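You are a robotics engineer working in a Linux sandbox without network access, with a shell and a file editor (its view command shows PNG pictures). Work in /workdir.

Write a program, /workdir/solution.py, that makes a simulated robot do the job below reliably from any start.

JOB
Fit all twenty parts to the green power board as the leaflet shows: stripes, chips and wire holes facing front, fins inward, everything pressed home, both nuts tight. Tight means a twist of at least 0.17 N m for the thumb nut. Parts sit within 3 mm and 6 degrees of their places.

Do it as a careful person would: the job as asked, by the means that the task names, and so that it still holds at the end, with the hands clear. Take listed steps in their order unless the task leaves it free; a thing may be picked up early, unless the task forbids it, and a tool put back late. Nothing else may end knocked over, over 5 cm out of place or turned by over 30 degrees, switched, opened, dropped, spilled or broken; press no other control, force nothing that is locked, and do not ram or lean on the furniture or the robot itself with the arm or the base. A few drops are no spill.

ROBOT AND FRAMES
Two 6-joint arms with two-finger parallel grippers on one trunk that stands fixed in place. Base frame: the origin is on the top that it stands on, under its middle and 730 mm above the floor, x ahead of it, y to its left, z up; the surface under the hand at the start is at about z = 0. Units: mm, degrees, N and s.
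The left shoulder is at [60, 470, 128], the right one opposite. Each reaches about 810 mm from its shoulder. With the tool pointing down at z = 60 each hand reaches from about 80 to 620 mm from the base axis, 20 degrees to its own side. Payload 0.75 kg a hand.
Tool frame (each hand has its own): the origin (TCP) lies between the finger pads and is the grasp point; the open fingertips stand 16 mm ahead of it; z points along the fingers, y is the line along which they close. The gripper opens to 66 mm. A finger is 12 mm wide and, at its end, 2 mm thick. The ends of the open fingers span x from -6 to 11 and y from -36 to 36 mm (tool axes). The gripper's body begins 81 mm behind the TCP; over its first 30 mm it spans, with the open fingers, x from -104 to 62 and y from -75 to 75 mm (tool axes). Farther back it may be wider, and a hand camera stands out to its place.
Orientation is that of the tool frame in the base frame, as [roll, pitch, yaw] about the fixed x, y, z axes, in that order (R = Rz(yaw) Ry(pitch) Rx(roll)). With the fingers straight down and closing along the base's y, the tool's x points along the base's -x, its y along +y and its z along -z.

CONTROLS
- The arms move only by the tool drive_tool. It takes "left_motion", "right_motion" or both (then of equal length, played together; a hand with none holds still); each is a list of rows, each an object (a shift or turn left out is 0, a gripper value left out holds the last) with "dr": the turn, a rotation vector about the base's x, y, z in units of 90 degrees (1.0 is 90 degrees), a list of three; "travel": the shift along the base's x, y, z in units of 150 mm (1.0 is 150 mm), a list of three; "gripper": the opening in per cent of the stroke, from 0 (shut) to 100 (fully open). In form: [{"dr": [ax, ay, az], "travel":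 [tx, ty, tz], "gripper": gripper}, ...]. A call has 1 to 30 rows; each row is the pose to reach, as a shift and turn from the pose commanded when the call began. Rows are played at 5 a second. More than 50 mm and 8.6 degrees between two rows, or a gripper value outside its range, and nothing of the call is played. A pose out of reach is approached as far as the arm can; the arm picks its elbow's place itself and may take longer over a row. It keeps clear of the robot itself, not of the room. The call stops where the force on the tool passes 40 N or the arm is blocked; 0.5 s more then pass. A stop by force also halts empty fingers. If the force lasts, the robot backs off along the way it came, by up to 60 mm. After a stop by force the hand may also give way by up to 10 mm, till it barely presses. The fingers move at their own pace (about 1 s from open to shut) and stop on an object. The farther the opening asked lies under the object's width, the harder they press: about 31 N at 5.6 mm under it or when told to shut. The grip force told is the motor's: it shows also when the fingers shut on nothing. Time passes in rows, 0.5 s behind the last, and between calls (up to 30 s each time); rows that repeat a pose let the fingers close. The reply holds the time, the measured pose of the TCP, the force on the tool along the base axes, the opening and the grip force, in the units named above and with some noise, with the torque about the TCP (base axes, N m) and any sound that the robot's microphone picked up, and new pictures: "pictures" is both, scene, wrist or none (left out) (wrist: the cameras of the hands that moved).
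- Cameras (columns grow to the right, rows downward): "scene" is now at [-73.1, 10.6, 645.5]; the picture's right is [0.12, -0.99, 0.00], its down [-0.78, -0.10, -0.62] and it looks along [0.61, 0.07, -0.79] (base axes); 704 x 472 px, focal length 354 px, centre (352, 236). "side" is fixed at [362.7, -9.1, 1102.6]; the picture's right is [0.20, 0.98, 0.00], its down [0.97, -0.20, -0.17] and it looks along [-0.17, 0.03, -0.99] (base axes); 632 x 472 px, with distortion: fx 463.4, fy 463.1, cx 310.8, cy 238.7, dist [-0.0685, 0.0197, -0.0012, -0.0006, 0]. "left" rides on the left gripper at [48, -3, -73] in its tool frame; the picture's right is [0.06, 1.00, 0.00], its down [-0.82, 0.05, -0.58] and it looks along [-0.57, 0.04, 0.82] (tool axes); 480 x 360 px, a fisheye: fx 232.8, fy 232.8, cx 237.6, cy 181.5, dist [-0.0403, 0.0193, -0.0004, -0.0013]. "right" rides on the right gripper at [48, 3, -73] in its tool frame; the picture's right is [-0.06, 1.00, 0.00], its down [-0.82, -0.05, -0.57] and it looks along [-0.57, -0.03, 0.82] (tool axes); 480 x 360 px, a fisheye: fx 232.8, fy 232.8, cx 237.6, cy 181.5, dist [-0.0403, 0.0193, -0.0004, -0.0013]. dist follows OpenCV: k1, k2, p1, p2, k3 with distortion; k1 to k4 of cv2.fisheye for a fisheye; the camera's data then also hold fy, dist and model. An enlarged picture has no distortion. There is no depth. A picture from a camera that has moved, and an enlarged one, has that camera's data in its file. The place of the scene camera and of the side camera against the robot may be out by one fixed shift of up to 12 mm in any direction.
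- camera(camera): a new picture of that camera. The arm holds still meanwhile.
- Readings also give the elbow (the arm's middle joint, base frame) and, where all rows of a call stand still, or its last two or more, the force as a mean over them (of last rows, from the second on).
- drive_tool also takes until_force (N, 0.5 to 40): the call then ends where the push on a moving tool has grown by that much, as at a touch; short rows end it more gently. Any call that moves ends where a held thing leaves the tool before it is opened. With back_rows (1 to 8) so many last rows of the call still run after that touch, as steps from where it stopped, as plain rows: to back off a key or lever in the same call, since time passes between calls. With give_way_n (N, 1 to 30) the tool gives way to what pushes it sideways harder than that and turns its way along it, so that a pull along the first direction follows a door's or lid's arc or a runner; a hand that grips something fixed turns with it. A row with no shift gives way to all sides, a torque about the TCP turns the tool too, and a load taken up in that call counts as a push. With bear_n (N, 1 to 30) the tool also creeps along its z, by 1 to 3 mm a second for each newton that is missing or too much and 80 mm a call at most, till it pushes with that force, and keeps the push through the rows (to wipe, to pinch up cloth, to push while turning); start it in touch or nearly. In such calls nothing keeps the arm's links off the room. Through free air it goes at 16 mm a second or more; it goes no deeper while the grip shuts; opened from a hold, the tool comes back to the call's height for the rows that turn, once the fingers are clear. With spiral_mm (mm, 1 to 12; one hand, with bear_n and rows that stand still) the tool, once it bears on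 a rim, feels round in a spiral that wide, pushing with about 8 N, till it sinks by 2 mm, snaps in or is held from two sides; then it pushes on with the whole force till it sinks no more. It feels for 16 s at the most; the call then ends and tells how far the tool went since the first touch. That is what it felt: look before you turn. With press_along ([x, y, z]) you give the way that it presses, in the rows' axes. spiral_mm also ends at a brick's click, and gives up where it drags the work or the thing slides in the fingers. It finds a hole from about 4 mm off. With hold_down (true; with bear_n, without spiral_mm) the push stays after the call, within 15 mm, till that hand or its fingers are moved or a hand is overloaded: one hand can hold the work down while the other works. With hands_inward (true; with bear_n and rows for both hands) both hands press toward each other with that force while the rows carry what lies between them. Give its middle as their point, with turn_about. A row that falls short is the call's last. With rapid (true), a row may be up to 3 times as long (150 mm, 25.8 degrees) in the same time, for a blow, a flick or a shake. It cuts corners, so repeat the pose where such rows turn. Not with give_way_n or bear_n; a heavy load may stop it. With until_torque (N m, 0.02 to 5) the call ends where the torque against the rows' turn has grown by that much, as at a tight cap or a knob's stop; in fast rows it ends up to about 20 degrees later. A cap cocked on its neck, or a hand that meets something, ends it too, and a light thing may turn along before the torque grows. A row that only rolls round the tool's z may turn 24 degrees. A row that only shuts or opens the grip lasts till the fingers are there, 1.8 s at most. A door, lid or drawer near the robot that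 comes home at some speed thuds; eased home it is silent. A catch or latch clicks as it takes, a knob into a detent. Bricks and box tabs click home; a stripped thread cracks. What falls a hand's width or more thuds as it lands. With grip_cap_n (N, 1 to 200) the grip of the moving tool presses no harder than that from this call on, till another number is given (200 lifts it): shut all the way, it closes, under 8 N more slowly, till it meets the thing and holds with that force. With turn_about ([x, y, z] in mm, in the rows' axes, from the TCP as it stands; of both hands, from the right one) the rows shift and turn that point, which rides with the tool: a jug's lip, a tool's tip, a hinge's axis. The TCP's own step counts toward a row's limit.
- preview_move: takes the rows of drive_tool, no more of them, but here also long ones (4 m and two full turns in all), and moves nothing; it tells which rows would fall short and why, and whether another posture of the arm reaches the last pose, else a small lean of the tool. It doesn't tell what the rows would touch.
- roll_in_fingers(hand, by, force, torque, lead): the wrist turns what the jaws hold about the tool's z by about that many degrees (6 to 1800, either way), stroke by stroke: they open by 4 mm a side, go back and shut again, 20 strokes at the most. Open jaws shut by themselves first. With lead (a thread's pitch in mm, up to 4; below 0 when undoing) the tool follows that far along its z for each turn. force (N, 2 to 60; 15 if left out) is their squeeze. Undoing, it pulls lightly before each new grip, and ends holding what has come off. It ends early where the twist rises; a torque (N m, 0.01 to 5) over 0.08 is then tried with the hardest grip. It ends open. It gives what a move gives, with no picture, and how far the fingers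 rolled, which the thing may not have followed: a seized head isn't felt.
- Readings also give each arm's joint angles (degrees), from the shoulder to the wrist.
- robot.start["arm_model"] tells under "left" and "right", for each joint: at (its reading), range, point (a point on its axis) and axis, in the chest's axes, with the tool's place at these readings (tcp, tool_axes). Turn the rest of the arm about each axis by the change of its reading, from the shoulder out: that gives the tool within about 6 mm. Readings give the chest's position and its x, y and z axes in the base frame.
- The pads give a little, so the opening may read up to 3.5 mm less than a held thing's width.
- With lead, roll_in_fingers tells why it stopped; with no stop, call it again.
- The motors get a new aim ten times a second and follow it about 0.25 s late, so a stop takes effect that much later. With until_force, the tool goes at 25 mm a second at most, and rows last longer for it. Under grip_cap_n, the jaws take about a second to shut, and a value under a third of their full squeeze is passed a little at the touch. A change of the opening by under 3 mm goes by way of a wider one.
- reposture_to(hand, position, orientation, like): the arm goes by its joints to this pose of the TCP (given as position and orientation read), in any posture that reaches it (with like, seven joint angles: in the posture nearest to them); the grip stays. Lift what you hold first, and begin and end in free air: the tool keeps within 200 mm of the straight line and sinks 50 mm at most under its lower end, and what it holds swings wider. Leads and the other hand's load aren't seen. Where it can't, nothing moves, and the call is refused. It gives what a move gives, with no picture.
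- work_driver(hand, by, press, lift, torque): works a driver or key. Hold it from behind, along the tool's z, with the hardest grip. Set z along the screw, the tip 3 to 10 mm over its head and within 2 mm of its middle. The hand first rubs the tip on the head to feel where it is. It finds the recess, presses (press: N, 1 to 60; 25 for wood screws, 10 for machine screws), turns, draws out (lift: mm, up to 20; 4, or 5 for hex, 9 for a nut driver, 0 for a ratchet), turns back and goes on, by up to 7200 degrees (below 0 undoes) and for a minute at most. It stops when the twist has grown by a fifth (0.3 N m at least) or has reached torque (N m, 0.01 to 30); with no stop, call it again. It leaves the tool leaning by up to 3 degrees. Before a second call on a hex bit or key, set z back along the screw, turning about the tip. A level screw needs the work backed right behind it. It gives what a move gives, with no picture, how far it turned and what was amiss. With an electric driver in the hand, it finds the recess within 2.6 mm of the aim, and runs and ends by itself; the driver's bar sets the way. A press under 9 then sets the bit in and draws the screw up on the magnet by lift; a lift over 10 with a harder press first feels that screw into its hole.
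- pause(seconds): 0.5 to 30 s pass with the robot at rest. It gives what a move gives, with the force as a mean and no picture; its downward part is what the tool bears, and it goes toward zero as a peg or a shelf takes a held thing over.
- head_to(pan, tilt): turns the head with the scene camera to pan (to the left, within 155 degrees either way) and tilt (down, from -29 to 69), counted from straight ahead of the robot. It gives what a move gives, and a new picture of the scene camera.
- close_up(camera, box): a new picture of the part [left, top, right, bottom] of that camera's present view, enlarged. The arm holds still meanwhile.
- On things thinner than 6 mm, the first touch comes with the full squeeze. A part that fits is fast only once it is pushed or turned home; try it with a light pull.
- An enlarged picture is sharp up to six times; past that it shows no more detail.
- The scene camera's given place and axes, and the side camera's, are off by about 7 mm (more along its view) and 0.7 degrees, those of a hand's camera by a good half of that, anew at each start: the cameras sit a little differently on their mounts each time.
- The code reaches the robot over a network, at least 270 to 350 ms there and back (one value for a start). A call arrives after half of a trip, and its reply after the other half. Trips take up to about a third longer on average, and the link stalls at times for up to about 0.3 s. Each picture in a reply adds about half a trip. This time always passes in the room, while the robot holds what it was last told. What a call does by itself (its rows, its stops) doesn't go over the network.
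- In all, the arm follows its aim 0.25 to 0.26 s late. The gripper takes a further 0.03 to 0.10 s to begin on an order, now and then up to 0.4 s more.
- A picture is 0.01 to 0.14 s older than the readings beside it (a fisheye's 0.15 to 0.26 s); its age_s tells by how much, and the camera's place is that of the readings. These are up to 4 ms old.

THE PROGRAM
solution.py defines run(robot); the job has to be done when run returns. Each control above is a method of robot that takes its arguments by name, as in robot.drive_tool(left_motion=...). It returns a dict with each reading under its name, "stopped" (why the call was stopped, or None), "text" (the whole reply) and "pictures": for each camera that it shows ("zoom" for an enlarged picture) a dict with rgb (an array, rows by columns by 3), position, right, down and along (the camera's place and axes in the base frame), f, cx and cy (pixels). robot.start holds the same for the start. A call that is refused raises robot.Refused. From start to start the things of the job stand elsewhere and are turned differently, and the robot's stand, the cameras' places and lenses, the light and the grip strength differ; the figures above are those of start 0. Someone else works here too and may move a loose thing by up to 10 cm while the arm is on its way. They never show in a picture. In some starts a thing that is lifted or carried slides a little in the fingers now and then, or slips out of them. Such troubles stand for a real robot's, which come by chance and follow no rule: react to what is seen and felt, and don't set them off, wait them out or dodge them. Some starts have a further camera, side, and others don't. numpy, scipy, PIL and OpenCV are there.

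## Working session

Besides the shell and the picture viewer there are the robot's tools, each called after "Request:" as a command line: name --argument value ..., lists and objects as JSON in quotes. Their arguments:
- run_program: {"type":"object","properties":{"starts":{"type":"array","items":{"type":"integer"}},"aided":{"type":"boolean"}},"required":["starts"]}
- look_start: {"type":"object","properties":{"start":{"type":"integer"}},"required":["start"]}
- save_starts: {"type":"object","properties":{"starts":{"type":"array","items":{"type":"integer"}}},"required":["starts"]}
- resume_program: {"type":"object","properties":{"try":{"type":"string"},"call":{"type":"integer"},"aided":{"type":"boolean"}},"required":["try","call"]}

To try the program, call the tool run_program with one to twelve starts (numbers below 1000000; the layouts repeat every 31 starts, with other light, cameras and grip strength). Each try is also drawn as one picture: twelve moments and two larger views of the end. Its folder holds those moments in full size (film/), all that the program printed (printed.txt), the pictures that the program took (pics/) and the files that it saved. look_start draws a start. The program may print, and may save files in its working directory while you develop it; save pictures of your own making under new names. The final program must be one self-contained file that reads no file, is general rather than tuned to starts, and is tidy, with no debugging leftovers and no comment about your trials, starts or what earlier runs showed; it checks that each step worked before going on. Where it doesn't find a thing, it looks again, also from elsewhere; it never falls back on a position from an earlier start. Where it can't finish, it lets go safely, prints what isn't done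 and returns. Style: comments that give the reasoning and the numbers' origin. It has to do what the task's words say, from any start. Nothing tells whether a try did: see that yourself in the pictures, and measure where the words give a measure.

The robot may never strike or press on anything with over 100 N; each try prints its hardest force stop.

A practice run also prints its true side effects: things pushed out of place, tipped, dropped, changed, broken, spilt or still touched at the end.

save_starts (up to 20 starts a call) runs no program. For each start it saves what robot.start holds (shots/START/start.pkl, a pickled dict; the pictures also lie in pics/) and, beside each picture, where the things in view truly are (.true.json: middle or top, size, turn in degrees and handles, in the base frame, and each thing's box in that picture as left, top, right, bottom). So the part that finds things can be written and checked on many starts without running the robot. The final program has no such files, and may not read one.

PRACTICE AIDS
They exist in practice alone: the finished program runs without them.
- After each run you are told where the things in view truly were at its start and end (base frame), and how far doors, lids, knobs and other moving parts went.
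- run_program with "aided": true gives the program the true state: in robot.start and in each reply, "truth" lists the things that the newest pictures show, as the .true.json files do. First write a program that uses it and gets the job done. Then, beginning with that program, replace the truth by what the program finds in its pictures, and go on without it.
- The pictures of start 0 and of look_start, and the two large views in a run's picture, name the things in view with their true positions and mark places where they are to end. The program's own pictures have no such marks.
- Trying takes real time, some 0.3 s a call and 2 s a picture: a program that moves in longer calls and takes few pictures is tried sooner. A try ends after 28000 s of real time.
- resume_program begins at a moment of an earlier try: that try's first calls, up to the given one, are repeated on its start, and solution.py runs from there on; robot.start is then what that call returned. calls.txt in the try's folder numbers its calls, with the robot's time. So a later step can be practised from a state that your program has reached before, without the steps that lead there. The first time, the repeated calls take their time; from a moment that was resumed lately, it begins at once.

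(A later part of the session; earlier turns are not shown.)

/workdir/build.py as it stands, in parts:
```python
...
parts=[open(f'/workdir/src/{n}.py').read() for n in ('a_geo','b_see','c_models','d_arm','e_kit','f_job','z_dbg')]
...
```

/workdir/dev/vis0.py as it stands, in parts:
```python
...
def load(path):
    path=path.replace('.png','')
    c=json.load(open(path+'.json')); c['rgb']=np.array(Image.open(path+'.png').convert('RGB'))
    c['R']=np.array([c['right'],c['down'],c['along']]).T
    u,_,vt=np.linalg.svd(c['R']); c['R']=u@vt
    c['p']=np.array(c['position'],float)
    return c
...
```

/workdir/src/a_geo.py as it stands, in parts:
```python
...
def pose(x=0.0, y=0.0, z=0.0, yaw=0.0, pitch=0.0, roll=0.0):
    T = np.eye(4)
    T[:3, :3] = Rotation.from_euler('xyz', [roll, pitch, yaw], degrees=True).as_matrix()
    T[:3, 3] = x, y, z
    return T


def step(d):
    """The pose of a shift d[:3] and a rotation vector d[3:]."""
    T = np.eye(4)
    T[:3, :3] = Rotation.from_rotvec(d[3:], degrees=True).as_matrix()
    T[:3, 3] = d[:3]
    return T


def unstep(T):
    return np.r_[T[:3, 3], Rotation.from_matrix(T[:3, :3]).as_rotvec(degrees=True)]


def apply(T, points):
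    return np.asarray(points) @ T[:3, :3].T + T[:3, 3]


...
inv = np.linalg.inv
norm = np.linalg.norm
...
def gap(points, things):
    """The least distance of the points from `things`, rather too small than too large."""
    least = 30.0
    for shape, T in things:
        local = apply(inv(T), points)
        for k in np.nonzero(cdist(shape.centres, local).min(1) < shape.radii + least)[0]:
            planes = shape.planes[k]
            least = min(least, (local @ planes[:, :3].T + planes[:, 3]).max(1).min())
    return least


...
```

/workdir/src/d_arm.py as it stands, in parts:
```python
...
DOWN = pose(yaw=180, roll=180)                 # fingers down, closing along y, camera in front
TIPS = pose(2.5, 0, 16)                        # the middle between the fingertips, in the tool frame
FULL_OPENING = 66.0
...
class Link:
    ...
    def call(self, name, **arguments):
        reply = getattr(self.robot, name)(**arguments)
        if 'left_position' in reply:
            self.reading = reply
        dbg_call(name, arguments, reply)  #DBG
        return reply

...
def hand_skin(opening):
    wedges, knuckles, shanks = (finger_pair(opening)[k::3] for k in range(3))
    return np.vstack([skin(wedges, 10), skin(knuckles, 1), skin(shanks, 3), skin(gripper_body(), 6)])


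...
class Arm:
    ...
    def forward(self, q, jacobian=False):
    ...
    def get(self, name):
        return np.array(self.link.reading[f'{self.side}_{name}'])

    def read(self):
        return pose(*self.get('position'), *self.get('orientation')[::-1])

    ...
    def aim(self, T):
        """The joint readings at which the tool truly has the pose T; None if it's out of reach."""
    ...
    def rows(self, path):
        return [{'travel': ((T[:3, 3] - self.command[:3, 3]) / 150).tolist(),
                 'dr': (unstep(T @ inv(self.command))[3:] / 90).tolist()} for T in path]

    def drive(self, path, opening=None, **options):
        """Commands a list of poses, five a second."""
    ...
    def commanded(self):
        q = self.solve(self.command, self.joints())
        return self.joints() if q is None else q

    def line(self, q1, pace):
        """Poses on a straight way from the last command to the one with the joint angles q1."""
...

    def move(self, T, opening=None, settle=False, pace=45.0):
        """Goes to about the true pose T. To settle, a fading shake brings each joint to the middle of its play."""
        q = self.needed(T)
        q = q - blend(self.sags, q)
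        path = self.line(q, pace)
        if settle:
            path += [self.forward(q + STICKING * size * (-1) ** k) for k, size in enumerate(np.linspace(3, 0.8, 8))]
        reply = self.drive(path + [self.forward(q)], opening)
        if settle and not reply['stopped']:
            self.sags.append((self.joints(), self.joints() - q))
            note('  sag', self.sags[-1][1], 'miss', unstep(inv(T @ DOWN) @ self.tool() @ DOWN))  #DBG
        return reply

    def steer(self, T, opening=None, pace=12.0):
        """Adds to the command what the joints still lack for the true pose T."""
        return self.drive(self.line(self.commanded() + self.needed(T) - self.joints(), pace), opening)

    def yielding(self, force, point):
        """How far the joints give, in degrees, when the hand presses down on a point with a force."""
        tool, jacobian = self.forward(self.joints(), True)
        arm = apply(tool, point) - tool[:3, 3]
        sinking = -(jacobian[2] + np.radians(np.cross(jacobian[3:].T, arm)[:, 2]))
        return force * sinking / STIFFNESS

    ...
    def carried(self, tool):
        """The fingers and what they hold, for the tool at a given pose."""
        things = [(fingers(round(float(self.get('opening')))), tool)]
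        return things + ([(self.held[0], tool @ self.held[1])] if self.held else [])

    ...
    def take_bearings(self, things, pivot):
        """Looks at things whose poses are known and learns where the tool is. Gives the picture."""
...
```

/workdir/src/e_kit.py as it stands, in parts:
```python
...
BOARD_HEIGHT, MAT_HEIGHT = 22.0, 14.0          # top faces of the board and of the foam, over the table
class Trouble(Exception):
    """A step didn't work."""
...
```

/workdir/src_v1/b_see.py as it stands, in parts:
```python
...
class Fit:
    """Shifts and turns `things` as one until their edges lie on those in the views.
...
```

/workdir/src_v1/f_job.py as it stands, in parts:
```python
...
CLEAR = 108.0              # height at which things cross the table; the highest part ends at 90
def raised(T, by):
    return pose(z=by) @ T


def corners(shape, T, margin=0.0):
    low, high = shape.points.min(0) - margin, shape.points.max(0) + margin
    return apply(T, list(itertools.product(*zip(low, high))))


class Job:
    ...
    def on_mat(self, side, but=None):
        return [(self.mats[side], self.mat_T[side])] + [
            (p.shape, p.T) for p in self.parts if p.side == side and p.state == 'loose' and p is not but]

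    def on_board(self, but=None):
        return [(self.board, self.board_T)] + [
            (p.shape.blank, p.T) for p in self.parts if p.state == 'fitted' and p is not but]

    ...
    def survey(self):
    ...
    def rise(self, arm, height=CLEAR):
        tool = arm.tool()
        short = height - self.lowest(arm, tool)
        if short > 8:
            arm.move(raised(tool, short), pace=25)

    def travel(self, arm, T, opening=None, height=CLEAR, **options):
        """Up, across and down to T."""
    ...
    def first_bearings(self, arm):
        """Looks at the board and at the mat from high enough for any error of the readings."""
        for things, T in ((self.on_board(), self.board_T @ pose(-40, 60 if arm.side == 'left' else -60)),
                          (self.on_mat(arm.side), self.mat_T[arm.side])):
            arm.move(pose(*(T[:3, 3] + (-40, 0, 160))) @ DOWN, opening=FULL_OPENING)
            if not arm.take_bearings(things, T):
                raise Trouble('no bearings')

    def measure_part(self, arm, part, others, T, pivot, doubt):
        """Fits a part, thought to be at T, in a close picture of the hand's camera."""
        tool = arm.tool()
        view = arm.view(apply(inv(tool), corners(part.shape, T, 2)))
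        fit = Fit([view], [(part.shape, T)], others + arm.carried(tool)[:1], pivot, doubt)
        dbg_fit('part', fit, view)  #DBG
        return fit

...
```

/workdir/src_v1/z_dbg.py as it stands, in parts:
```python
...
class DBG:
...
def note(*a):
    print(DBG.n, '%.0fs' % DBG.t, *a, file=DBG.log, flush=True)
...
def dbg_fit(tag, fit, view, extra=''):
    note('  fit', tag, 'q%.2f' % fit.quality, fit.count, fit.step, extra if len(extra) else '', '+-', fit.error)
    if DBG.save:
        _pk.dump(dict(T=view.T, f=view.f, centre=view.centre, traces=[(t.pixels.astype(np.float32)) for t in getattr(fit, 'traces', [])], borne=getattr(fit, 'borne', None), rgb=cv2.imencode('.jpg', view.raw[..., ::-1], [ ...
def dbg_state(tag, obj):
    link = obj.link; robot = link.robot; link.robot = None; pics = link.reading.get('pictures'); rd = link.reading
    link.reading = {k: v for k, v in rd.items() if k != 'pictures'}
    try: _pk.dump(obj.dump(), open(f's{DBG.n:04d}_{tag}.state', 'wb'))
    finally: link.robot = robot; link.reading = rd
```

```bash
cd /workdir && python - <<'E'
s=open('src/a_geo.py').read()
s=s.replace('''            planes = shape.planes[k]
            least = min(least, (local @ planes[:, :3].T + planes[:, 3]).max(1).min())
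''','''            planes, own = shape.planes[k], shape.solids[k].points
            from_box = norm(local - np.clip(local, own.min(0), own.max(0)), axis=1)
            from_faces = (local @ planes[:, :3].T + planes[:, 3]).max(1)
            least = min(least, np.where(from_box > 0, np.maximum(from_box, from_faces), from_faces).min())
''')
open('src/a_geo.py','w').write(s)
s=open('src/f_job.py').read()
a=s.index("    def measure_part(self")
s=s[:a]+'''    # Measuring parts

    def measure_part(self, arm, part, others, T, pivot, doubt, view=None):
        """Fits a part, thought to be at T, in the given picture of the hand's camera or in a close one."""
        tool = arm.tool()
        view = view or arm.view(apply(inv(tool), corners(part.shape, T, 4)))
        fit = Fit([view], [(part.shape, T)], others + arm.carried(tool)[:1], pivot, doubt)
        dbg_fit('part', fit, view)  #DBG
        return fit

    def measure_hold(self, arm, part, others, doubt):
        tool = arm.tool()
        fit = self.measure_part(arm, part, others, tool @ arm.held[1], tool @ TIPS, doubt)
        arm.held = (part.shape, inv(tool) @ fit.move @ tool @ arm.held[1])
        note('  hold', unstep(inv(TIPS) @ arm.held[1] @ part.planned @ TIPS))  #DBG

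    # Choosing a grip

    def grips(self, part):
        """The grips that suit a part both where it stands and at its place, the best first."""
        arm, place, found = self.arms[part.side], self.board_T @ part.place, []
        around = [(part.T, 14, self.on_mat(part.side, part)), (place, 8, self.on_board(part))]
        for rank, (turn, width) in enumerate(part.widths.items()):
            for half, lean in itertools.product((0, 180), (0,) if 'nut' in part.name else (0, 8, 15, 22, 30, -8, -15)):
                grip = part.grip(turn + half, lean)
                joints = [arm.aim(raised(T, h) @ grip) for T in (part.T, place) for h in (0, CLEAR + 8 - T[2, 3])]
                if any(q is None for q in joints):
                    continue
                room = min(gap(apply(T @ grip, hand_skin(round(width + play))), things) for T, play, things in around)
                # A nearly straight elbow makes the hand hard to steer; a lean tips the part when pressing.
                elbow, wrist = min(joints[0][2], joints[2][2]), max(abs(q[5]) for q in joints)
                cost = (1.5 * rank + 0.1 * abs(lean) + 2 * max(0, 5 - room) + 0.25 * max(0, 50 - elbow)
                        + 0.02 * max(0, wrist - 90))
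                if room > 0 and wrist < 168:
                    found.append((cost, grip, width, (turn + half, lean, round(room, 1), round(elbow))))
        return sorted(found, key=lambda f: f[0])

    def choose_grip(self, part):
        arm = self.arms[part.side]
        for _, grip, width, tag in self.grips(part):
            if arm.clears_itself(part.T @ grip):
                note('GRIP', part.name, tag)  #DBG
                return grip, width
        raise Trouble('no grip reaches it')

    # Fine moves

    def descend(self, arm, goal, frame, floor, tolerance):
        """Brings `frame`, a pose in the tool frame, down to the height `floor` over `goal`.

        The joints stick, so each step adds most of the remaining miss to the command. Going down all
        the while keeps the joints on one side of their play.
        """
        for _ in range(14):
            miss = unstep(inv(goal) @ arm.tool() @ frame)
            note('    miss', miss)  #DBG
            above, aside = miss[2] - floor, norm(miss[:2])
            if aside < tolerance and -2.5 < above < 1.0 and norm(miss[3:]) < 1.5:
                return True
            drop = above if abs(above) < 3 or above < 0 else max(3, 0.75 * above)
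            left = miss * (0.15, 0.15, 1, 0.4, 0.4, 0.3) - (0, 0, drop, 0, 0, 0)
            arm.steer(goal @ step(left) @ inv(frame))
        return False

    def pick(self, part):
        arm = self.arms[part.side]
        grip, width = self.choose_grip(part)
        part.planned = grip  #DBG
        over = part.top - part.height
        self.travel(arm, raised(part.T @ grip, over + 24), min(width + 14, FULL_OPENING), settle=True)
        view = arm.take_bearings(self.on_mat(part.side), pose(*part.T[:3, 3]))
        if not view:
            raise Trouble('no bearings')
        fit = self.measure_part(arm, part, self.on_mat(part.side, part), part.T, part.T, [1.5, 1.5, 0.3, 0.2, 0.2, 2], view)
        part.T = fit.move @ part.T
        goal = pose(*(part.T @ grip @ TIPS)[:3, 3])
        frame = inv(part.T @ grip) @ goal
        self.descend(arm, goal, frame, min(over + 4, 9), 2.5)
        arm.take_bearings(self.on_mat(part.side), pose(*part.T[:3, 3]))
        self.descend(arm, goal, frame, 0, 1.0)
        arm.grip(0)
        off = unstep(inv(part.T @ grip @ TIPS) @ arm.tool() @ TIPS) * (1, 0, 1, 0, 1, 0)
        arm.held, part.state = (part.shape, inv(grip @ TIPS @ step(off) @ inv(TIPS))), 'held'
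        note('  shut', off, 'width', width, arm.get('opening'))  #DBG
        arm.steer(raised(arm.tool(), 25), pace=8)

    def bring(self, part):
        arm, place = self.arms[part.side], self.board_T @ part.place
        pivot = pose(*place[:2, 3], BOARD_HEIGHT)
        self.travel(arm, raised(place, part.travel + 24) @ inv(arm.held[1]), settle=True)
        arm.take_bearings(self.on_board(), pivot)
        self.measure_hold(arm, part, self.on_board(), [1.5, 0.8, 1.5, 1.5, 2, 1.5])
        self.descend(arm, place, arm.held[1], part.travel + 7, 1.5)
        arm.take_bearings(self.on_board(), pivot)
        self.measure_hold(arm, part, self.on_board(), [0.7, 0.5, 0.7, 1, 1, 1])

    def miss(self, arm, part):
        return unstep(inv(self.board_T @ part.place) @ arm.tool() @ arm.held[1])

    def enter(self, part):
        """Lets the part find its holes under a light touch."""
        arm, place = self.arms[part.side], self.board_T @ part.place
        self.descend(arm, place, arm.held[1], part.travel + 2.5, 0.5)
        lag, radius = 0.0, 1.5
        miss = self.miss(arm, part)
        for _ in range(14):
            if miss[2] < part.travel - 2.5:
                return True
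            drop = float(np.clip(7 - lag, 0, 3))
            arm.steer(place @ step(miss * (0.3, 0.3, 1, 0.7, 0.7, 0.5) - (0, 0, drop, 0, 0, 0)) @ inv(arm.held[1]))
            if not drop:
                radius += 0.7
                arm.drive([pose(*(radius * np.array([np.cos(a), np.sin(a)]))) @ arm.command for a in np.arange(8) * np.pi / 4] + [arm.command])
            before, miss = miss, self.miss(arm, part)
            lag = max(0, lag + drop - (before[2] - miss[2]))
            note('    enter', miss, 'lag %.1f' % lag, arm.get('force'))  #DBG
        return False

    def press(self, arm, force, point):
        base = arm.commanded()
        give = arm.yielding(force, point)
        arm.drive([arm.forward(base + s * give) for s in (0.25, 0.5, 0.75, 1, 1, 1)])
        return base

    def seat(self, part):
        arm, place = self.arms[part.side], self.board_T @ part.place
        lag, miss = 0.0, self.miss(arm, part)
        while miss[2] > 1 and lag < 4:
            drop = min(miss[2], 5)
            arm.steer(place @ step(miss * (0.7, 0.7, 1, 0.7, 0.7, 1) - (0, 0, drop, 0, 0, 0)) @ inv(arm.held[1]))
            before, miss = miss, self.miss(arm, part)
            lag = max(0, lag + drop - (before[2] - miss[2]))
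            note('    seat', miss, 'lag %.1f' % lag, arm.get('force'))  #DBG
        self.press(arm, part.push, arm.held[1][:3, 3])
        note('    pressed', self.miss(arm, part), arm.get('mean force'))  #DBG

    def let_go(self, part):
        arm = self.arms[part.side]
        arm.move(arm.tool(), pace=6)
        note('    eased', self.miss(arm, part), arm.get('force'))  #DBG
        arm.grip(arm.get('opening') + 9)
        arm.held, part.T, part.state = None, self.board_T @ part.place, 'fitted'
        arm.steer(raised(arm.tool(), part.top - part.height + 12), pace=10)

    def inspect(self, part):
        arm, place = self.arms[part.side], self.board_T @ part.place
        arm.take_bearings(self.on_board(), pose(*place[:2, 3], BOARD_HEIGHT))
        fit = self.measure_part(arm, part, self.on_board(part), place, place, [1, 1, 2, 2, 2, 2])
        note('RESULT', part.name, 'q%.2f' % fit.quality, fit.step)  #DBG
'''
s=s.replace("arm.move(pose(*(T[:3, 3] + (-40, 0, 160))) @ DOWN, opening=FULL_OPENING)","arm.move(pose(*(T[:3, 3] + (-40, 0, 160))) @ DOWN, opening=FULL_OPENING, settle=True)")
s=s.replace("arm.move(raised(tool, short), pace=25)","arm.steer(raised(tool, short + 4), pace=25)")
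open('src/f_job.py','w').write(s)
s=open('src/d_arm.py').read()
s=s.replace('''    def move(self, T, opening''','''    def clears_itself(self, T):
        """Whether the hand can come down on T without meeting the arm's own base."""
        outward = np.r_[T[:2, 3] - self.points[0, :2], 0]
        if norm(outward) > 280:
            return True
        # The command may lie some millimetres lower and nearer than the pose that it brings about.
        joints = [self.aim(pose(*(shift - 5 * outward / norm(outward))) @ T) for shift in ((0, 0, 105), (0, 0, 50), (0, 0, -6))]
        if any(q is None for q in joints):
            return False
        path = self.line(joints[0], 45)[::4] + [self.forward(q) for q in joints]
        reply = self.link.call('preview_move', **{self.side + '_motion': self.rows(path)})
        return not any('fall short' in key for key in reply)

    def move(self, T, opening''')
open('src/d_arm.py','w').write(s)
E
cat > dev/reach.py <<'E'
from lib import *
import time
for _f in ('d_arm','e_kit','f_job'): exec(open(f'/workdir/src/{_f}.py').read())
class Rb: pass
r=Rb();r.start=pickle.load(open(f'/workdir/shots/0/start.pkl','rb'))
out={}
for b,l,rr in [((356,67),(305,416,0.7),(389,-249,11)),((328,20),(331,354,-5),(278,-309,-10)),((385,75),(343,431,0),(394,-261,-11)),((385,10),(343,431,0),(394,-261,-11))]:
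    j=Job(r); j.board_T=pose(*b,22); j.mat_T={'left':pose(*l[:2],14,l[2]),'right':pose(*rr[:2],14,rr[2])}
    for p in j.parts: p.T=j.mat_T[p.side]@p.rest
    t=time.time()
    for p in j.parts:
        g=j.grips(p); out.setdefault(p.name,[]).append('%4d %3d %5.1f %3d'%g[0][3] if g else 'NONE')
        p.state='fitted';p.T=j.board_T@p.place
    print(time.time()-t)
for k,v in out.items(): print(f'{k:22s}',' | '.join(v))
E
cd dev && python reach.py
```

```text
5.6408843994140625
5.292526483535767
5.8182666301727295
5.762088060379028
relay                     0   0   8.0  60 |    0   0   8.0  81 |    0   0   8.0  48 |    0   0   8.0  70
small transformer         0  22   9.0  51 |    0   0  11.0  59 |    0  30   8.3  48 |    0   0  11.0  49
right film capacitor      0   0   9.0  89 |    0   0   9.0  83 |    0   0   9.0  86 |    0   0   9.0  69
left film capacitor       0   0   9.0 102 |    0   0   9.0  97 |    0   0   9.0  98 |    0   0   9.0  84
terminal block            0   0   6.0  84 |    0   0   6.0  99 |    0   0   6.0  77 |    0   0   6.0  94
fuse                     90   0   5.4  68 |   90   0   5.4  86 |   90   0   5.4  59 |   90   0   5.4  81
ring choke               90   8  22.9  55 |   90   0  23.3  68 |   90  15  22.6  52 |   90   0  23.3  54
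large transformer        90  22  21.0  53 |   90   8  22.2  59 |   90  30  20.3  52 |   90  15  21.6  54
fan                       0   0   6.7  90 |    0   0   6.7  87 |    0   0   6.7  85 |    0   0   6.7  71
rear heat sink          270   0   8.9  72 |  270   0   8.9  66 |  270   0   8.9  65 |  270   8   8.1  55
front heat sink          90   0   8.9  83 |   90   0   8.9  77 |   90   0   8.9  78 |   90   0   8.9  60
clamp bar               270   0   3.0  76 |  270   0   3.0  70 |  270   0   3.0  70 |  270   0   3.0  50
right thumb nut         315   0   7.0  66 |  315   0   7.0  58 |  315   0   7.0  60 | NONE
left thumb nut          315   0   7.0  81 |  315   0   7.0  76 |  315   0   7.0  75 |  315   0   7.0  58
striped capacitor 1     270   0  24.0  82 |  270   0  24.0  72 |  270   0  24.0  80 |  270   0  24.0  59
striped capacitor 2     270   0  19.0  93 |  270   0  19.0  85 |  270   0  19.0  91 |  270   0  19.0  73
striped capacitor 3     270   0  15.6 102 |  270   0  15.6  96 |  270   0  15.6 100 |  270   0  15.6  85
striped capacitor 4     270   0  19.0 111 |  270   0  19.0 105 |  270   0  19.0 108 |  270   0  19.0  95
red card                 90   0  24.2  69 |   90   0  24.2  87 |   90   0  24.2  60 |   90   0  24.2  80
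blue card                90   0  20.1  64 |   90   0  20.1  83 |   90   0  20.1  54 |   90   0  20.1  75
```

```bash
cd /workdir && python - <<'E' > dev/ids.txt
import pickle
print('IDS =',{tuple(round(v) for v in pickle.load(open(f'/workdir/shots/{s}/start.pkl','rb'))['left_position'][:2]):s for s in range(12)})
E
cat dev/ids.txt >> src/z_dbg.py
cat >> src/z_dbg.py <<'E'
def start_id(robot):
    p = robot.start['left_position']; k = min(IDS, key=lambda k: abs(k[0] - p[0]) + abs(k[1] - p[1])); return IDS[k]
E
cat > exp/e5.py <<'E'
def run(robot):
    todo = {1: [0, 1, 4, 5], 3: [6, 7, 18, 19], 5: [2, 3, 14, 15], 7: [8, 9, 10, 11, 12]}[start_id(robot)]
    job = Job(robot)
    job.survey()
    job.first_bearings(job.arms[job.parts[todo[0]].side])
    for k in todo:
        part = job.parts[k]; arm = job.arms[part.side]
        dbg_state(f'before{k}', job)
        job.pick(part)
        job.bring(part)
        dbg_state(f'over{k}', job)
        if k == 12:
            return
        if not job.enter(part):
            note('NOT ENTERED'); job.measure_hold(arm, part, job.on_board(), [1, .5, 1, 1, 2, 1]); return
        job.seat(part)
        arm.take_bearings(job.on_board(), pose(*(job.board_T @ part.place)[:2, 3], 22)); job.measure_hold(arm, part, job.on_board(), [1, .5, 1, 1, 2, 1]); note('    seen', job.miss(arm, part))
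        arm.move(arm.tool(), pace=6); note('    eased', job.miss(arm, part), arm.get('force'))
        job.press(arm, -7, arm.held[1][:3, 3]); note('    pulled', job.miss(arm, part), arm.get('mean force'))
        job.seat(part)
        job.let_go(part)
        job.inspect(part)
E
python build.py exp/e5.py
```

```text
(no output)
```

Request:
run_program --starts '[1,3,5,7]'

```text
start 1: the program ran to its end; ended at 230 s after 154 calls; force stops 0; side effects: pb plug is still touched; picture: runs/013_start1/film.png
truly, at the start (base frame, mm): transistor heat sink middle [331.0, 484.0, 32.0], turned -89.0 degrees; transistor heat sink middle [333.0, 353.0, 32.0], turned -89.0 degrees; cooling fan middle [402.0, 349.0, 39.0], turned 1.0 degrees; clamp bar middle [401.0, 470.0, 19.0], turned -89.0 degrees; film capacitor middle [270.0, 513.0, 24.0], turned -89.0 degrees; film capacitor middle [271.0, 444.0, 24.0], turned -89.0 degrees; large transformer middle [451.0, -199.0, 33.0], turned -79.0 degrees; small transformer middle [397.0, -332.0, 24.0], turned -79.0 degrees; ring choke middle [467.0, -285.0, 31.0], turned 11.0 degrees; relay middle [332.0, -341.0, 22.0], turned -79.0 degrees; thumb nut middle [272.0, 379.0, 22.0], turned -89.0 degrees; thumb nut middle [273.0, 319.0, 22.0], turned -89.0 degrees; striped capacitor middle [209.0, 513.0, 34.0], turned -89.0 degrees; striped capacitor middle [210.0, 449.0, 34.0], turned 1.0 degrees; striped capacitor middle [211.0, 385.0, 34.0], turned 91.0 degrees; striped capacitor middle [212.0, 322.0, 34.0], turned -89.0 degrees
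truly, at the end (base frame, mm): transistor heat sink middle [331.0, 484.0, 32.0], turned -89.0 degrees; transistor heat sink middle [333.0, 353.0, 32.0], turned -89.0 degrees; cooling fan middle [402.0, 349.0, 39.0], turned 1.0 degrees; clamp bar middle [401.0, 470.0, 19.0], turned -89.0 degrees; film capacitor middle [270.0, 513.0, 24.0], turned -89.0 degrees; film capacitor middle [271.0, 444.0, 24.0], turned -89.0 degrees; large transformer middle [444.0, -204.0, 33.0], turned -80.0 degrees; small transformer middle [348.0, 54.0, 32.0], turned -91.0 degrees; ring choke middle [459.0, -290.0, 31.0], turned 10.0 degrees; relay middle [391.0, -35.0, 36.0], turned -90.0 degrees; thumb nut middle [272.0, 379.0, 22.0], turned -89.0 degrees; thumb nut middle [273.0, 319.0, 22.0], turned -89.0 degrees; striped capacitor middle [209.0, 513.0, 34.0], turned -89.0 degrees; striped capacitor middle [210.0, 449.0, 34.0], turned 1.0 degrees; striped capacitor middle [211.0, 385.0, 34.0], turned 91.0 degrees; striped capacitor middle [212.0, 322.0, 34.0], turned -89.0 degrees

start 3: the program ran to its end; ended at 264 s after 184 calls; force stops 0; side effects: none; picture: runs/013_start3/film.png
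truly, at the start (base frame, mm): transistor heat sink middle [362.0, 493.0, 32.0], turned -90.0 degrees; transistor heat sink middle [361.0, 362.0, 32.0], turned -90.0 degrees; cooling fan middle [430.0, 356.0, 39.0], turned 0.0 degrees; clamp bar middle [431.0, 477.0, 19.0], turned -90.0 degrees; film capacitor middle [301.0, 522.0, 24.0], turned -90.0 degrees; film capacitor middle [301.0, 453.0, 24.0], turned -90.0 degrees; large transformer middle [459.0, -242.0, 33.0], turned -101.0 degrees; small transformer middle [359.0, -345.0, 24.0], turned -101.0 degrees; ring choke middle [442.0, -328.0, 31.0], turned -11.0 degrees; relay middle [295.0, -328.0, 22.0], turned -101.0 degrees; thumb nut middle [301.0, 388.0, 22.0], turned -90.0 degrees; thumb nut middle [300.0, 328.0, 22.0], turned -90.0 degrees; striped capacitor middle [240.0, 523.0, 34.0], turned -90.0 degrees; striped capacitor middle [240.0, 460.0, 34.0], turned 0.0 degrees; striped capacitor middle [239.0, 396.0, 34.0], turned 90.0 degrees; striped capacitor middle [239.0, 332.0, 34.0], turned -90.0 degrees
truly, at the end (base frame, mm): transistor heat sink middle [362.0, 493.0, 32.0], turned -90.0 degrees; transistor heat sink middle [361.0, 362.0, 32.0], turned -90.0 degrees; cooling fan middle [430.0, 356.0, 39.0], turned 0.0 degrees; clamp bar middle [431.0, 477.0, 19.0], turned -90.0 degrees; film capacitor middle [301.0, 522.0, 24.0], turned -90.0 degrees; film capacitor middle [301.0, 453.0, 24.0], turned -90.0 degrees; large transformer middle [427.0, 25.0, 47.0], turned -91.0 degrees; small transformer middle [346.0, -349.0, 24.0], turned -102.0 degrees; ring choke middle [414.0, -41.0, 32.0], turned 93.0 degrees; relay middle [282.0, -332.0, 22.0], turned -102.0 degrees; thumb nut middle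 [301.0, 388.0, 22.0], turned -90.0 degrees; thumb nut middle [300.0, 328.0, 22.0], turned -90.0 degrees; striped capacitor middle [240.0, 523.0, 34.0], turned -90.0 degrees; striped capacitor middle [240.0, 460.0, 34.0], turned 0.0 degrees; striped capacitor middle [239.0, 396.0, 34.0], turned 90.0 degrees; striped capacitor middle [239.0, 332.0, 34.0], turned -90.0 degrees

start 5: the program ran to its end; ended at 297 s after 222 calls; force stops 0; side effects: pb cap2 is still touched; picture: runs/013_start5/film.png
truly, at the start (base frame, mm): transistor heat sink middle [346.0, 451.0, 32.0], turned -96.0 degrees; transistor heat sink middle [333.0, 320.0, 32.0], turned -96.0 degrees; cooling fan middle [401.0, 308.0, 39.0], turned -6.0 degrees; clamp bar middle [413.0, 428.0, 19.0], turned -96.0 degrees; film capacitor middle [289.0, 485.0, 24.0], turned -96.0 degrees; film capacitor middle [282.0, 417.0, 24.0], turned -96.0 degrees; large transformer middle [470.0, -242.0, 33.0], turned -94.0 degrees; small transformer middle [383.0, -356.0, 24.0], turned -94.0 degrees; ring choke middle [463.0, -330.0, 31.0], turned -4.0 degrees; relay middle [317.0, -348.0, 22.0], turned -94.0 degrees; thumb nut middle [275.0, 353.0, 22.0], turned -96.0 degrees; thumb nut middle [269.0, 293.0, 22.0], turned -96.0 degrees; striped capacitor middle [228.0, 492.0, 34.0], turned -96.0 degrees; striped capacitor middle [221.0, 429.0, 34.0], turned -6.0 degrees; striped capacitor middle [215.0, 366.0, 34.0], turned 84.0 degrees; striped capacitor middle [209.0, 302.0, 34.0], turned -96.0 degrees
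truly, at the end (base frame, mm): transistor heat sink middle [341.0, 452.0, 32.0], turned -96.0 degrees; transistor heat sink middle [328.0, 322.0, 32.0], turned -95.0 degrees; cooling fan middle [396.0, 310.0, 39.0], turned -5.0 degrees; clamp bar middle [408.0, 430.0, 19.0], turned -96.0 degrees; film capacitor middle [338.0, 170.0, 32.0], turned -90.0 degrees; film capacitor middle [338.0, 113.0, 32.0], turned -90.0 degrees; large transformer middle [470.0, -242.0, 33.0], turned -94.0 degrees; small transformer middle [383.0, -356.0, 24.0], turned -94.0 degrees; ring choke middle [463.0, -330.0, 31.0], turned -4.0 degrees; relay middle [317.0, -348.0, 22.0], turned -94.0 degrees; thumb nut middle [270.0, 354.0, 22.0], turned -96.0 degrees; thumb nut middle [264.0, 295.0, 22.0], turned -95.0 degrees; striped capacitor middle [223.0, 494.0, 34.0], turned -96.0 degrees; striped capacitor middle [216.0, 431.0, 34.0], turned -6.0 degrees; striped capacitor middle [290.0, 102.0, 44.0], turned -89.0 degrees; striped capacitor middle [291.0, 59.0, 42.0], turned -90.0 degrees

start 7: the program ran to its end; ended at 331 s after 232 calls; force stops 0; side effects: pb nut1 is still touched; picture: runs/013_start7/film.png
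truly, at the start (base frame, mm): transistor heat sink middle [333.0, 425.0, 32.0], turned -92.0 degrees; transistor heat sink middle [328.0, 294.0, 32.0], turned -92.0 degrees; cooling fan middle [397.0, 286.0, 39.0], turned -2.0 degrees; clamp bar middle [401.0, 407.0, 19.0], turned -92.0 degrees; film capacitor middle [273.0, 456.0, 24.0], turned -92.0 degrees; film capacitor middle [271.0, 387.0, 24.0], turned -92.0 degrees; large transformer middle [374.0, -266.0, 33.0], turned -94.0 degrees; small transformer middle [289.0, -381.0, 24.0], turned -94.0 degrees; ring choke middle [369.0, -353.0, 31.0], turned -4.0 degrees; relay middle [223.0, -373.0, 22.0], turned -94.0 degrees; thumb nut middle [268.0, 323.0, 22.0], turned -92.0 degrees; thumb nut middle [266.0, 263.0, 22.0], turned -92.0 degrees; striped capacitor middle [212.0, 459.0, 34.0], turned -92.0 degrees; striped capacitor middle [210.0, 396.0, 34.0], turned -2.0 degrees; striped capacitor middle [207.0, 332.0, 34.0], turned 88.0 degrees; striped capacitor middle [205.0, 269.0, 34.0], turned -92.0 degrees
truly, at the end (base frame, mm): transistor heat sink middle [387.0, 80.0, 40.0], turned -90.0 degrees; transistor heat sink middle [334.0, 80.0, 40.0], turned 90.0 degrees; cooling fan middle [360.0, 145.0, 47.0], turned 90.0 degrees; clamp bar middle [359.0, 81.0, 69.0], turned -90.0 degrees; film capacitor middle [268.0, 458.0, 24.0], turned -92.0 degrees; film capacitor middle [265.0, 389.0, 24.0], turned -92.0 degrees; large transformer middle [374.0, -266.0, 33.0], turned -94.0 degrees; small transformer middle [289.0, -381.0, 24.0], turned -94.0 degrees; ring choke middle [369.0, -353.0, 31.0], turned -4.0 degrees; relay middle [223.0, -373.0, 22.0], turned -94.0 degrees; thumb nut middle [263.0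, 324.0, 22.0], turned -92.0 degrees; thumb nut middle [359.0, 50.0, 99.0], turned -91.0 degrees; striped capacitor middle [206.0, 461.0, 34.0], turned -92.0 degrees; striped capacitor middle [204.0, 397.0, 34.0], turned -2.0 degrees; striped capacitor middle [202.0, 333.0, 34.0], turned 88.0 degrees; striped capacitor middle [200.0, 270.0, 34.0], turned -92.0 degrees
```

```bash
cd /workdir && cat > dev/lg.sh <<'E'
#!/bin/bash
# lg.sh run from to [grep -v pattern]
awk -v a=${2:-0} -v b=${3:-99999} '$1>=a && $1<=b' /workdir/runs/$1/log.txt | grep -v "${4:-  drive }" | sed -E 's/ \+- \[.*//; s/\[ +/[/g; s/ +\]/]/g; s/  +/ /g; s/([0-9]\.[0-9])[0-9]/\1/g; s/\. / /g; s/\.\]/]/g; s/ q0\.([0-9]) / q.\1 /' | cut -c1-${W:-150}
E
chmod +x dev/lg.sh; dev/lg.sh 013_start1 16 90
```

```text
16 24s fit bearings q.9 631 [-0.3 2.1 -1.1 0.8 0.7 -0.2] [-0.3 2.1 -1.1 0.8 0.7 -0.2]
16 24s GRIP relay (0, 0, np.float64(8.0), 60)
18 31s sag [0 0.4 0.2 -0.0 0.0 0] miss [-0.8 0.8 2.0 0.1 -0.1 0.0]
19 31s fit bearings q.9 516 [-0.3 1.1 -0.2 0.1 0.0 -0.0] [-0.3 1.1 -0.2 0.1 0.0 -0.0]
19 31s fit part q.9 58 [-0.0 0 -0.0 -0 -0.0 0.2] 
19 31s miss [-0.5 -0.3 40.3 0.0 -0.1 -0.1]
20 33s miss [2.6 0.8 24.3 0.5 -0.9 0.0]
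21 34s miss [-0.2 -1.0 11.9 0.0 -0.2 -0.5]
22 35s miss [-0.4 -0.3 8.7 -0.0 -0.0 -0.2]
23 35s fit bearings q.9 569 [0.0 -0.3 0.8 -0.0 0.1 -0.0] [0.0 -0.3 0.8 -0.0 0.1 -0.0]
23 35s miss [-0.6 0.0 7.9 -0.0 -0.1 -0.2]
24 37s miss [0.2 0.8 2.8 0.0 -0.3 -0.0]
25 38s miss [0.1 0.9 0.3 0.0 -0.2 0.1]
26 40s shut [-0.1 0 0.8 0 -0.0 -0] width 30 28.9
30 50s sag [0.1 1.3 0.9 -0.3 -0.2 0.2] miss [-4.2 -2.9 -8.1 -0.8 0.4 -0.2]
31 50s fit bearings q.9 704 [-0.9 0.9 0.4 -0.1 0.2 -0.0] [-0.9 0.9 0.4 -0.1 0.2 -0.0]
32 50s fit part q.9 158 [-0.5 -0.0 5.6 -0.1 -0.8 0.0] 
32 50s hold [-0.4 -0.0 4.8 -0.1 -0.8 0.0]
32 50s miss [-2.8 -4.4 14.6 -0.5 -0.6 -0.2]
33 52s miss [0.3 1.2 24.2 0.6 -1.1 -0.3]
34 54s miss [2.1 1.4 17.6 0.9 -0.5 0.2]
35 55s miss [1.1 0.0 11.9 0.2 -0.0 0.2]
36 55s fit bearings q.9 675 [0.2 -0.0 0.0 0.0 0.0 -0.0] [0.2 -0.0 0.0 0.0 0.0 -0.0]
37 55s fit part q.9 167 [-0.1 0.0 0.2 -0.0 0.4 -0.0] 
37 55s hold [-0.5 -0.0 5.0 -0.2 -0.4 -0.0]
37 55s miss [0.9 0.0 11.6 0.3 0.3 0.3]
38 57s miss [1.0 0.3 10.3 0.2 0.2 -0.0]
39 58s miss [0.2 -0.3 5.8 0.0 0.0 0.0]
40 59s enter [0.1 0.2 3 0.1 -0.0 0.0] lag 0.1 [2.5 2.5 3]
41 60s enter [-0.1 -0.6 0.0 -0.0 -0.0 -0.1] lag 0.2 [1.9 -0.3 2.1]
42 63s pressed [-0.1 -0.6 -1.3 -0.4 -0.6 -0.0] [2.3 4.1 17.1]
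43 63s fit bearings q.9 621 [-0.1 0.0 -0.2 0.0 -0.0 -0.0] [-0.1 0.0 -0.2 0.0 -0.0 -0.0]
44 63s fit part q.9 165 [0.3 0.0 -0.6 -0.3 -1.3 -0.0] 
44 63s hold [-0.3 0.0 4.3 -0.6 -1.8 -0.0]
44 63s seen [-0.0 -0.4 -0.4 -0.1 -1.9 0.0]
45 67s eased [1.6 1.0 5.6 0.1 -2.1 0.1] [-0.5 -1 3]
46 69s pulled [0.5 3.7 6.7 0.7 -1.9 -0.0] [-1.6 -1.7 -2.3]
47 70s seat [1.5 5.1 7.2 1.2 -1.9 -0.1] lag 5.5 [-2.4 -2.3 -2.1]
48 72s pressed [2.9 2.5 5.3 0.6 -2.3 0.0] [2.4 5.7 11.7]
49 75s eased [3.7 3.4 6.7 0.8 -2.5 0.1] [0.1 1.1 -0.9]
52 78s fit bearings q.9 673 [0.0 -0.0 0.0 -0.1 0.1 0.0] [0.0 -0.0 0.0 -0.1 0.1 0.0]
53 78s fit part q.5 219 [-1.9 2.3 1.2 -1.7 -2.5 -0.3] 
53 78s RESULT relay q.5 [-1.9 2.3 1.2 -1.7 -2.5 -0.3]
53 78s GRIP small transformer (0, 22, np.float64(9.0), 50)
56 88s sag [-0.0 0.5 0.4 -0.1 -0.3 0.1] miss [-0.7 -0.1 -0.9 0.0 -0.1 -0.2]
57 88s fit bearings q.9 514 [-3.8 0.6 -0.6 0.3 -0.3 -0.4] [-3.8 0.6 -0.6 0.3 -0.3 -0.4]
57 88s fit part q.9 149 [-0 -0.0 0.1 -0.0 0.0 0.1] 
57 88s miss [3.8 -0.4 37.4 -0.2 0.1 0.1]
58 90s miss [3.8 1.4 24.5 0.3 -0.6 -0.3]
59 91s miss [-0.0 1.2 12.3 0.3 -0.2 0.1]
60 92s miss [-0.5 -0.2 9 -0.1 -0.1 0.3]
61 92s fit bearings q.8 423 [1.0 0.0 0.0 -0.0 0.2 -0.0] [1.0 0.0 0.0 -0.0 0.2 -0.0]
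61 92s miss [-1.6 -0.3 8.9 -0.0 -0.4 0.3]
62 94s miss [-0.8 -0.2 2.2 -0.1 -0.1 0.1]
63 95s miss [-0.1 -0.8 0.1 -0.1 -0.0 0.0]
64 96s shut [0.2 -0 0.5 -0 -0.3 -0] width 27 25.8
68 107s sag [0.1 1.3 0.4 -0.1 -0.1 0.1] miss [-1.6 -0.3 -2.0 -0.0 0.1 0.0]
69 107s fit bearings q.9 658 [-0.5 -0.0 0.1 0.1 0.1 0.3] [-0.5 -0.0 0.1 0.1 0.1 0.3]
70 107s fit part q.8 359 [-0.0 0.0 -0.4 -0.4 0.3 -0.0] 
70 107s hold [-0.2 0.0 -0.9 -0.4 0.7 -0.0]
70 107s miss [-0.4 -0.1 26.7 0.2 0.4 -0.0]
71 110s miss [0.9 0.7 22.7 0.6 0.0 0.1]
72 111s miss [0.7 1.2 19.7 0.8 0.0 -0.2]
73 112s miss [1.1 0.0 13.9 0.3 0.0 -0.3]
74 113s miss [0.6 -0.9 10.0 -0.2 -0.2 -0]
75 113s fit bearings q.9 659 [0.5 0.4 0.7 0.1 -0.1 0.0] [0.5 0.4 0.7 0.1 -0.1 0.0]
76 113s fit part q.8 359 [0.0 -0 -0.0 -0.0 0.0 -0.1] 
76 113s hold [-0.2 0.0 -0.9 -0.4 0.8 -0.1]
76 113s miss [0.1 -1.4 9.3 -0.3 -0.0 0.1]
77 116s miss [-0.3 -1.6 7.8 -0.4 -0.0 0.2]
78 117s miss [-0.1 0.4 6.5 0.1 -0.1 0.3]
79 118s enter [-0.3 -0.1 4.4 0.2 -0.0 -0.1] lag 0.9 [1.3 2.2 1.7]
80 119s enter [-0.4 -0.0 3.6 0.2 -0.0 -0.2] lag 3.1 [0.5 0.1 2.9]
81 120s enter [-0.5 -0.1 -0.2 0.0 0.0 -0.1] lag 2.2 [-0.4 -0.9 1.5]
82 123s pressed [-1.4 -0.0 -1.1 1.2 2.0 -0.7] [11.0 11.3 20.5]
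83 123s fit bearings q.9 673 [-0.0 -0.5 -0.8 -0.0 -0.0 0.1] [-0.0 -0.5 -0.8 -0.0 -0.0 0.1]
84 123s fit part q.8 362 [-0.4 -0.0 -0.2 0.7 -1.8 -0.4] 
84 123s hold [-0.7 -0.0 -1.2 0.2 -1.0 -0.6]
84 123s seen [-0.7 0.2 0.1 0.4 0.2 -0.7]
85 127s eased [-0.6 0.3 2.1 0.4 0.4 -1.0] [-4.5 -9.6 -2.5]
86 130s pulled [-0.0 0.7 4.0 -0.0 -0.7 -0.3] [-6.2 -5.6 -4.5]
87 131s seat [-0.1 0.8 4.1 -0.1 -0.9 -0.1] lag 4.2 [-1.9 4.1 0]
88 133s pressed [-1.2 0.6 0.5 1.2 1.3 -1.1] [7.4 9.1 11.4]
89 135s eased [-1.1 0.1 0.8 1.1 1.3 -1.3] [-0.7 -3.1 -1.4]
```

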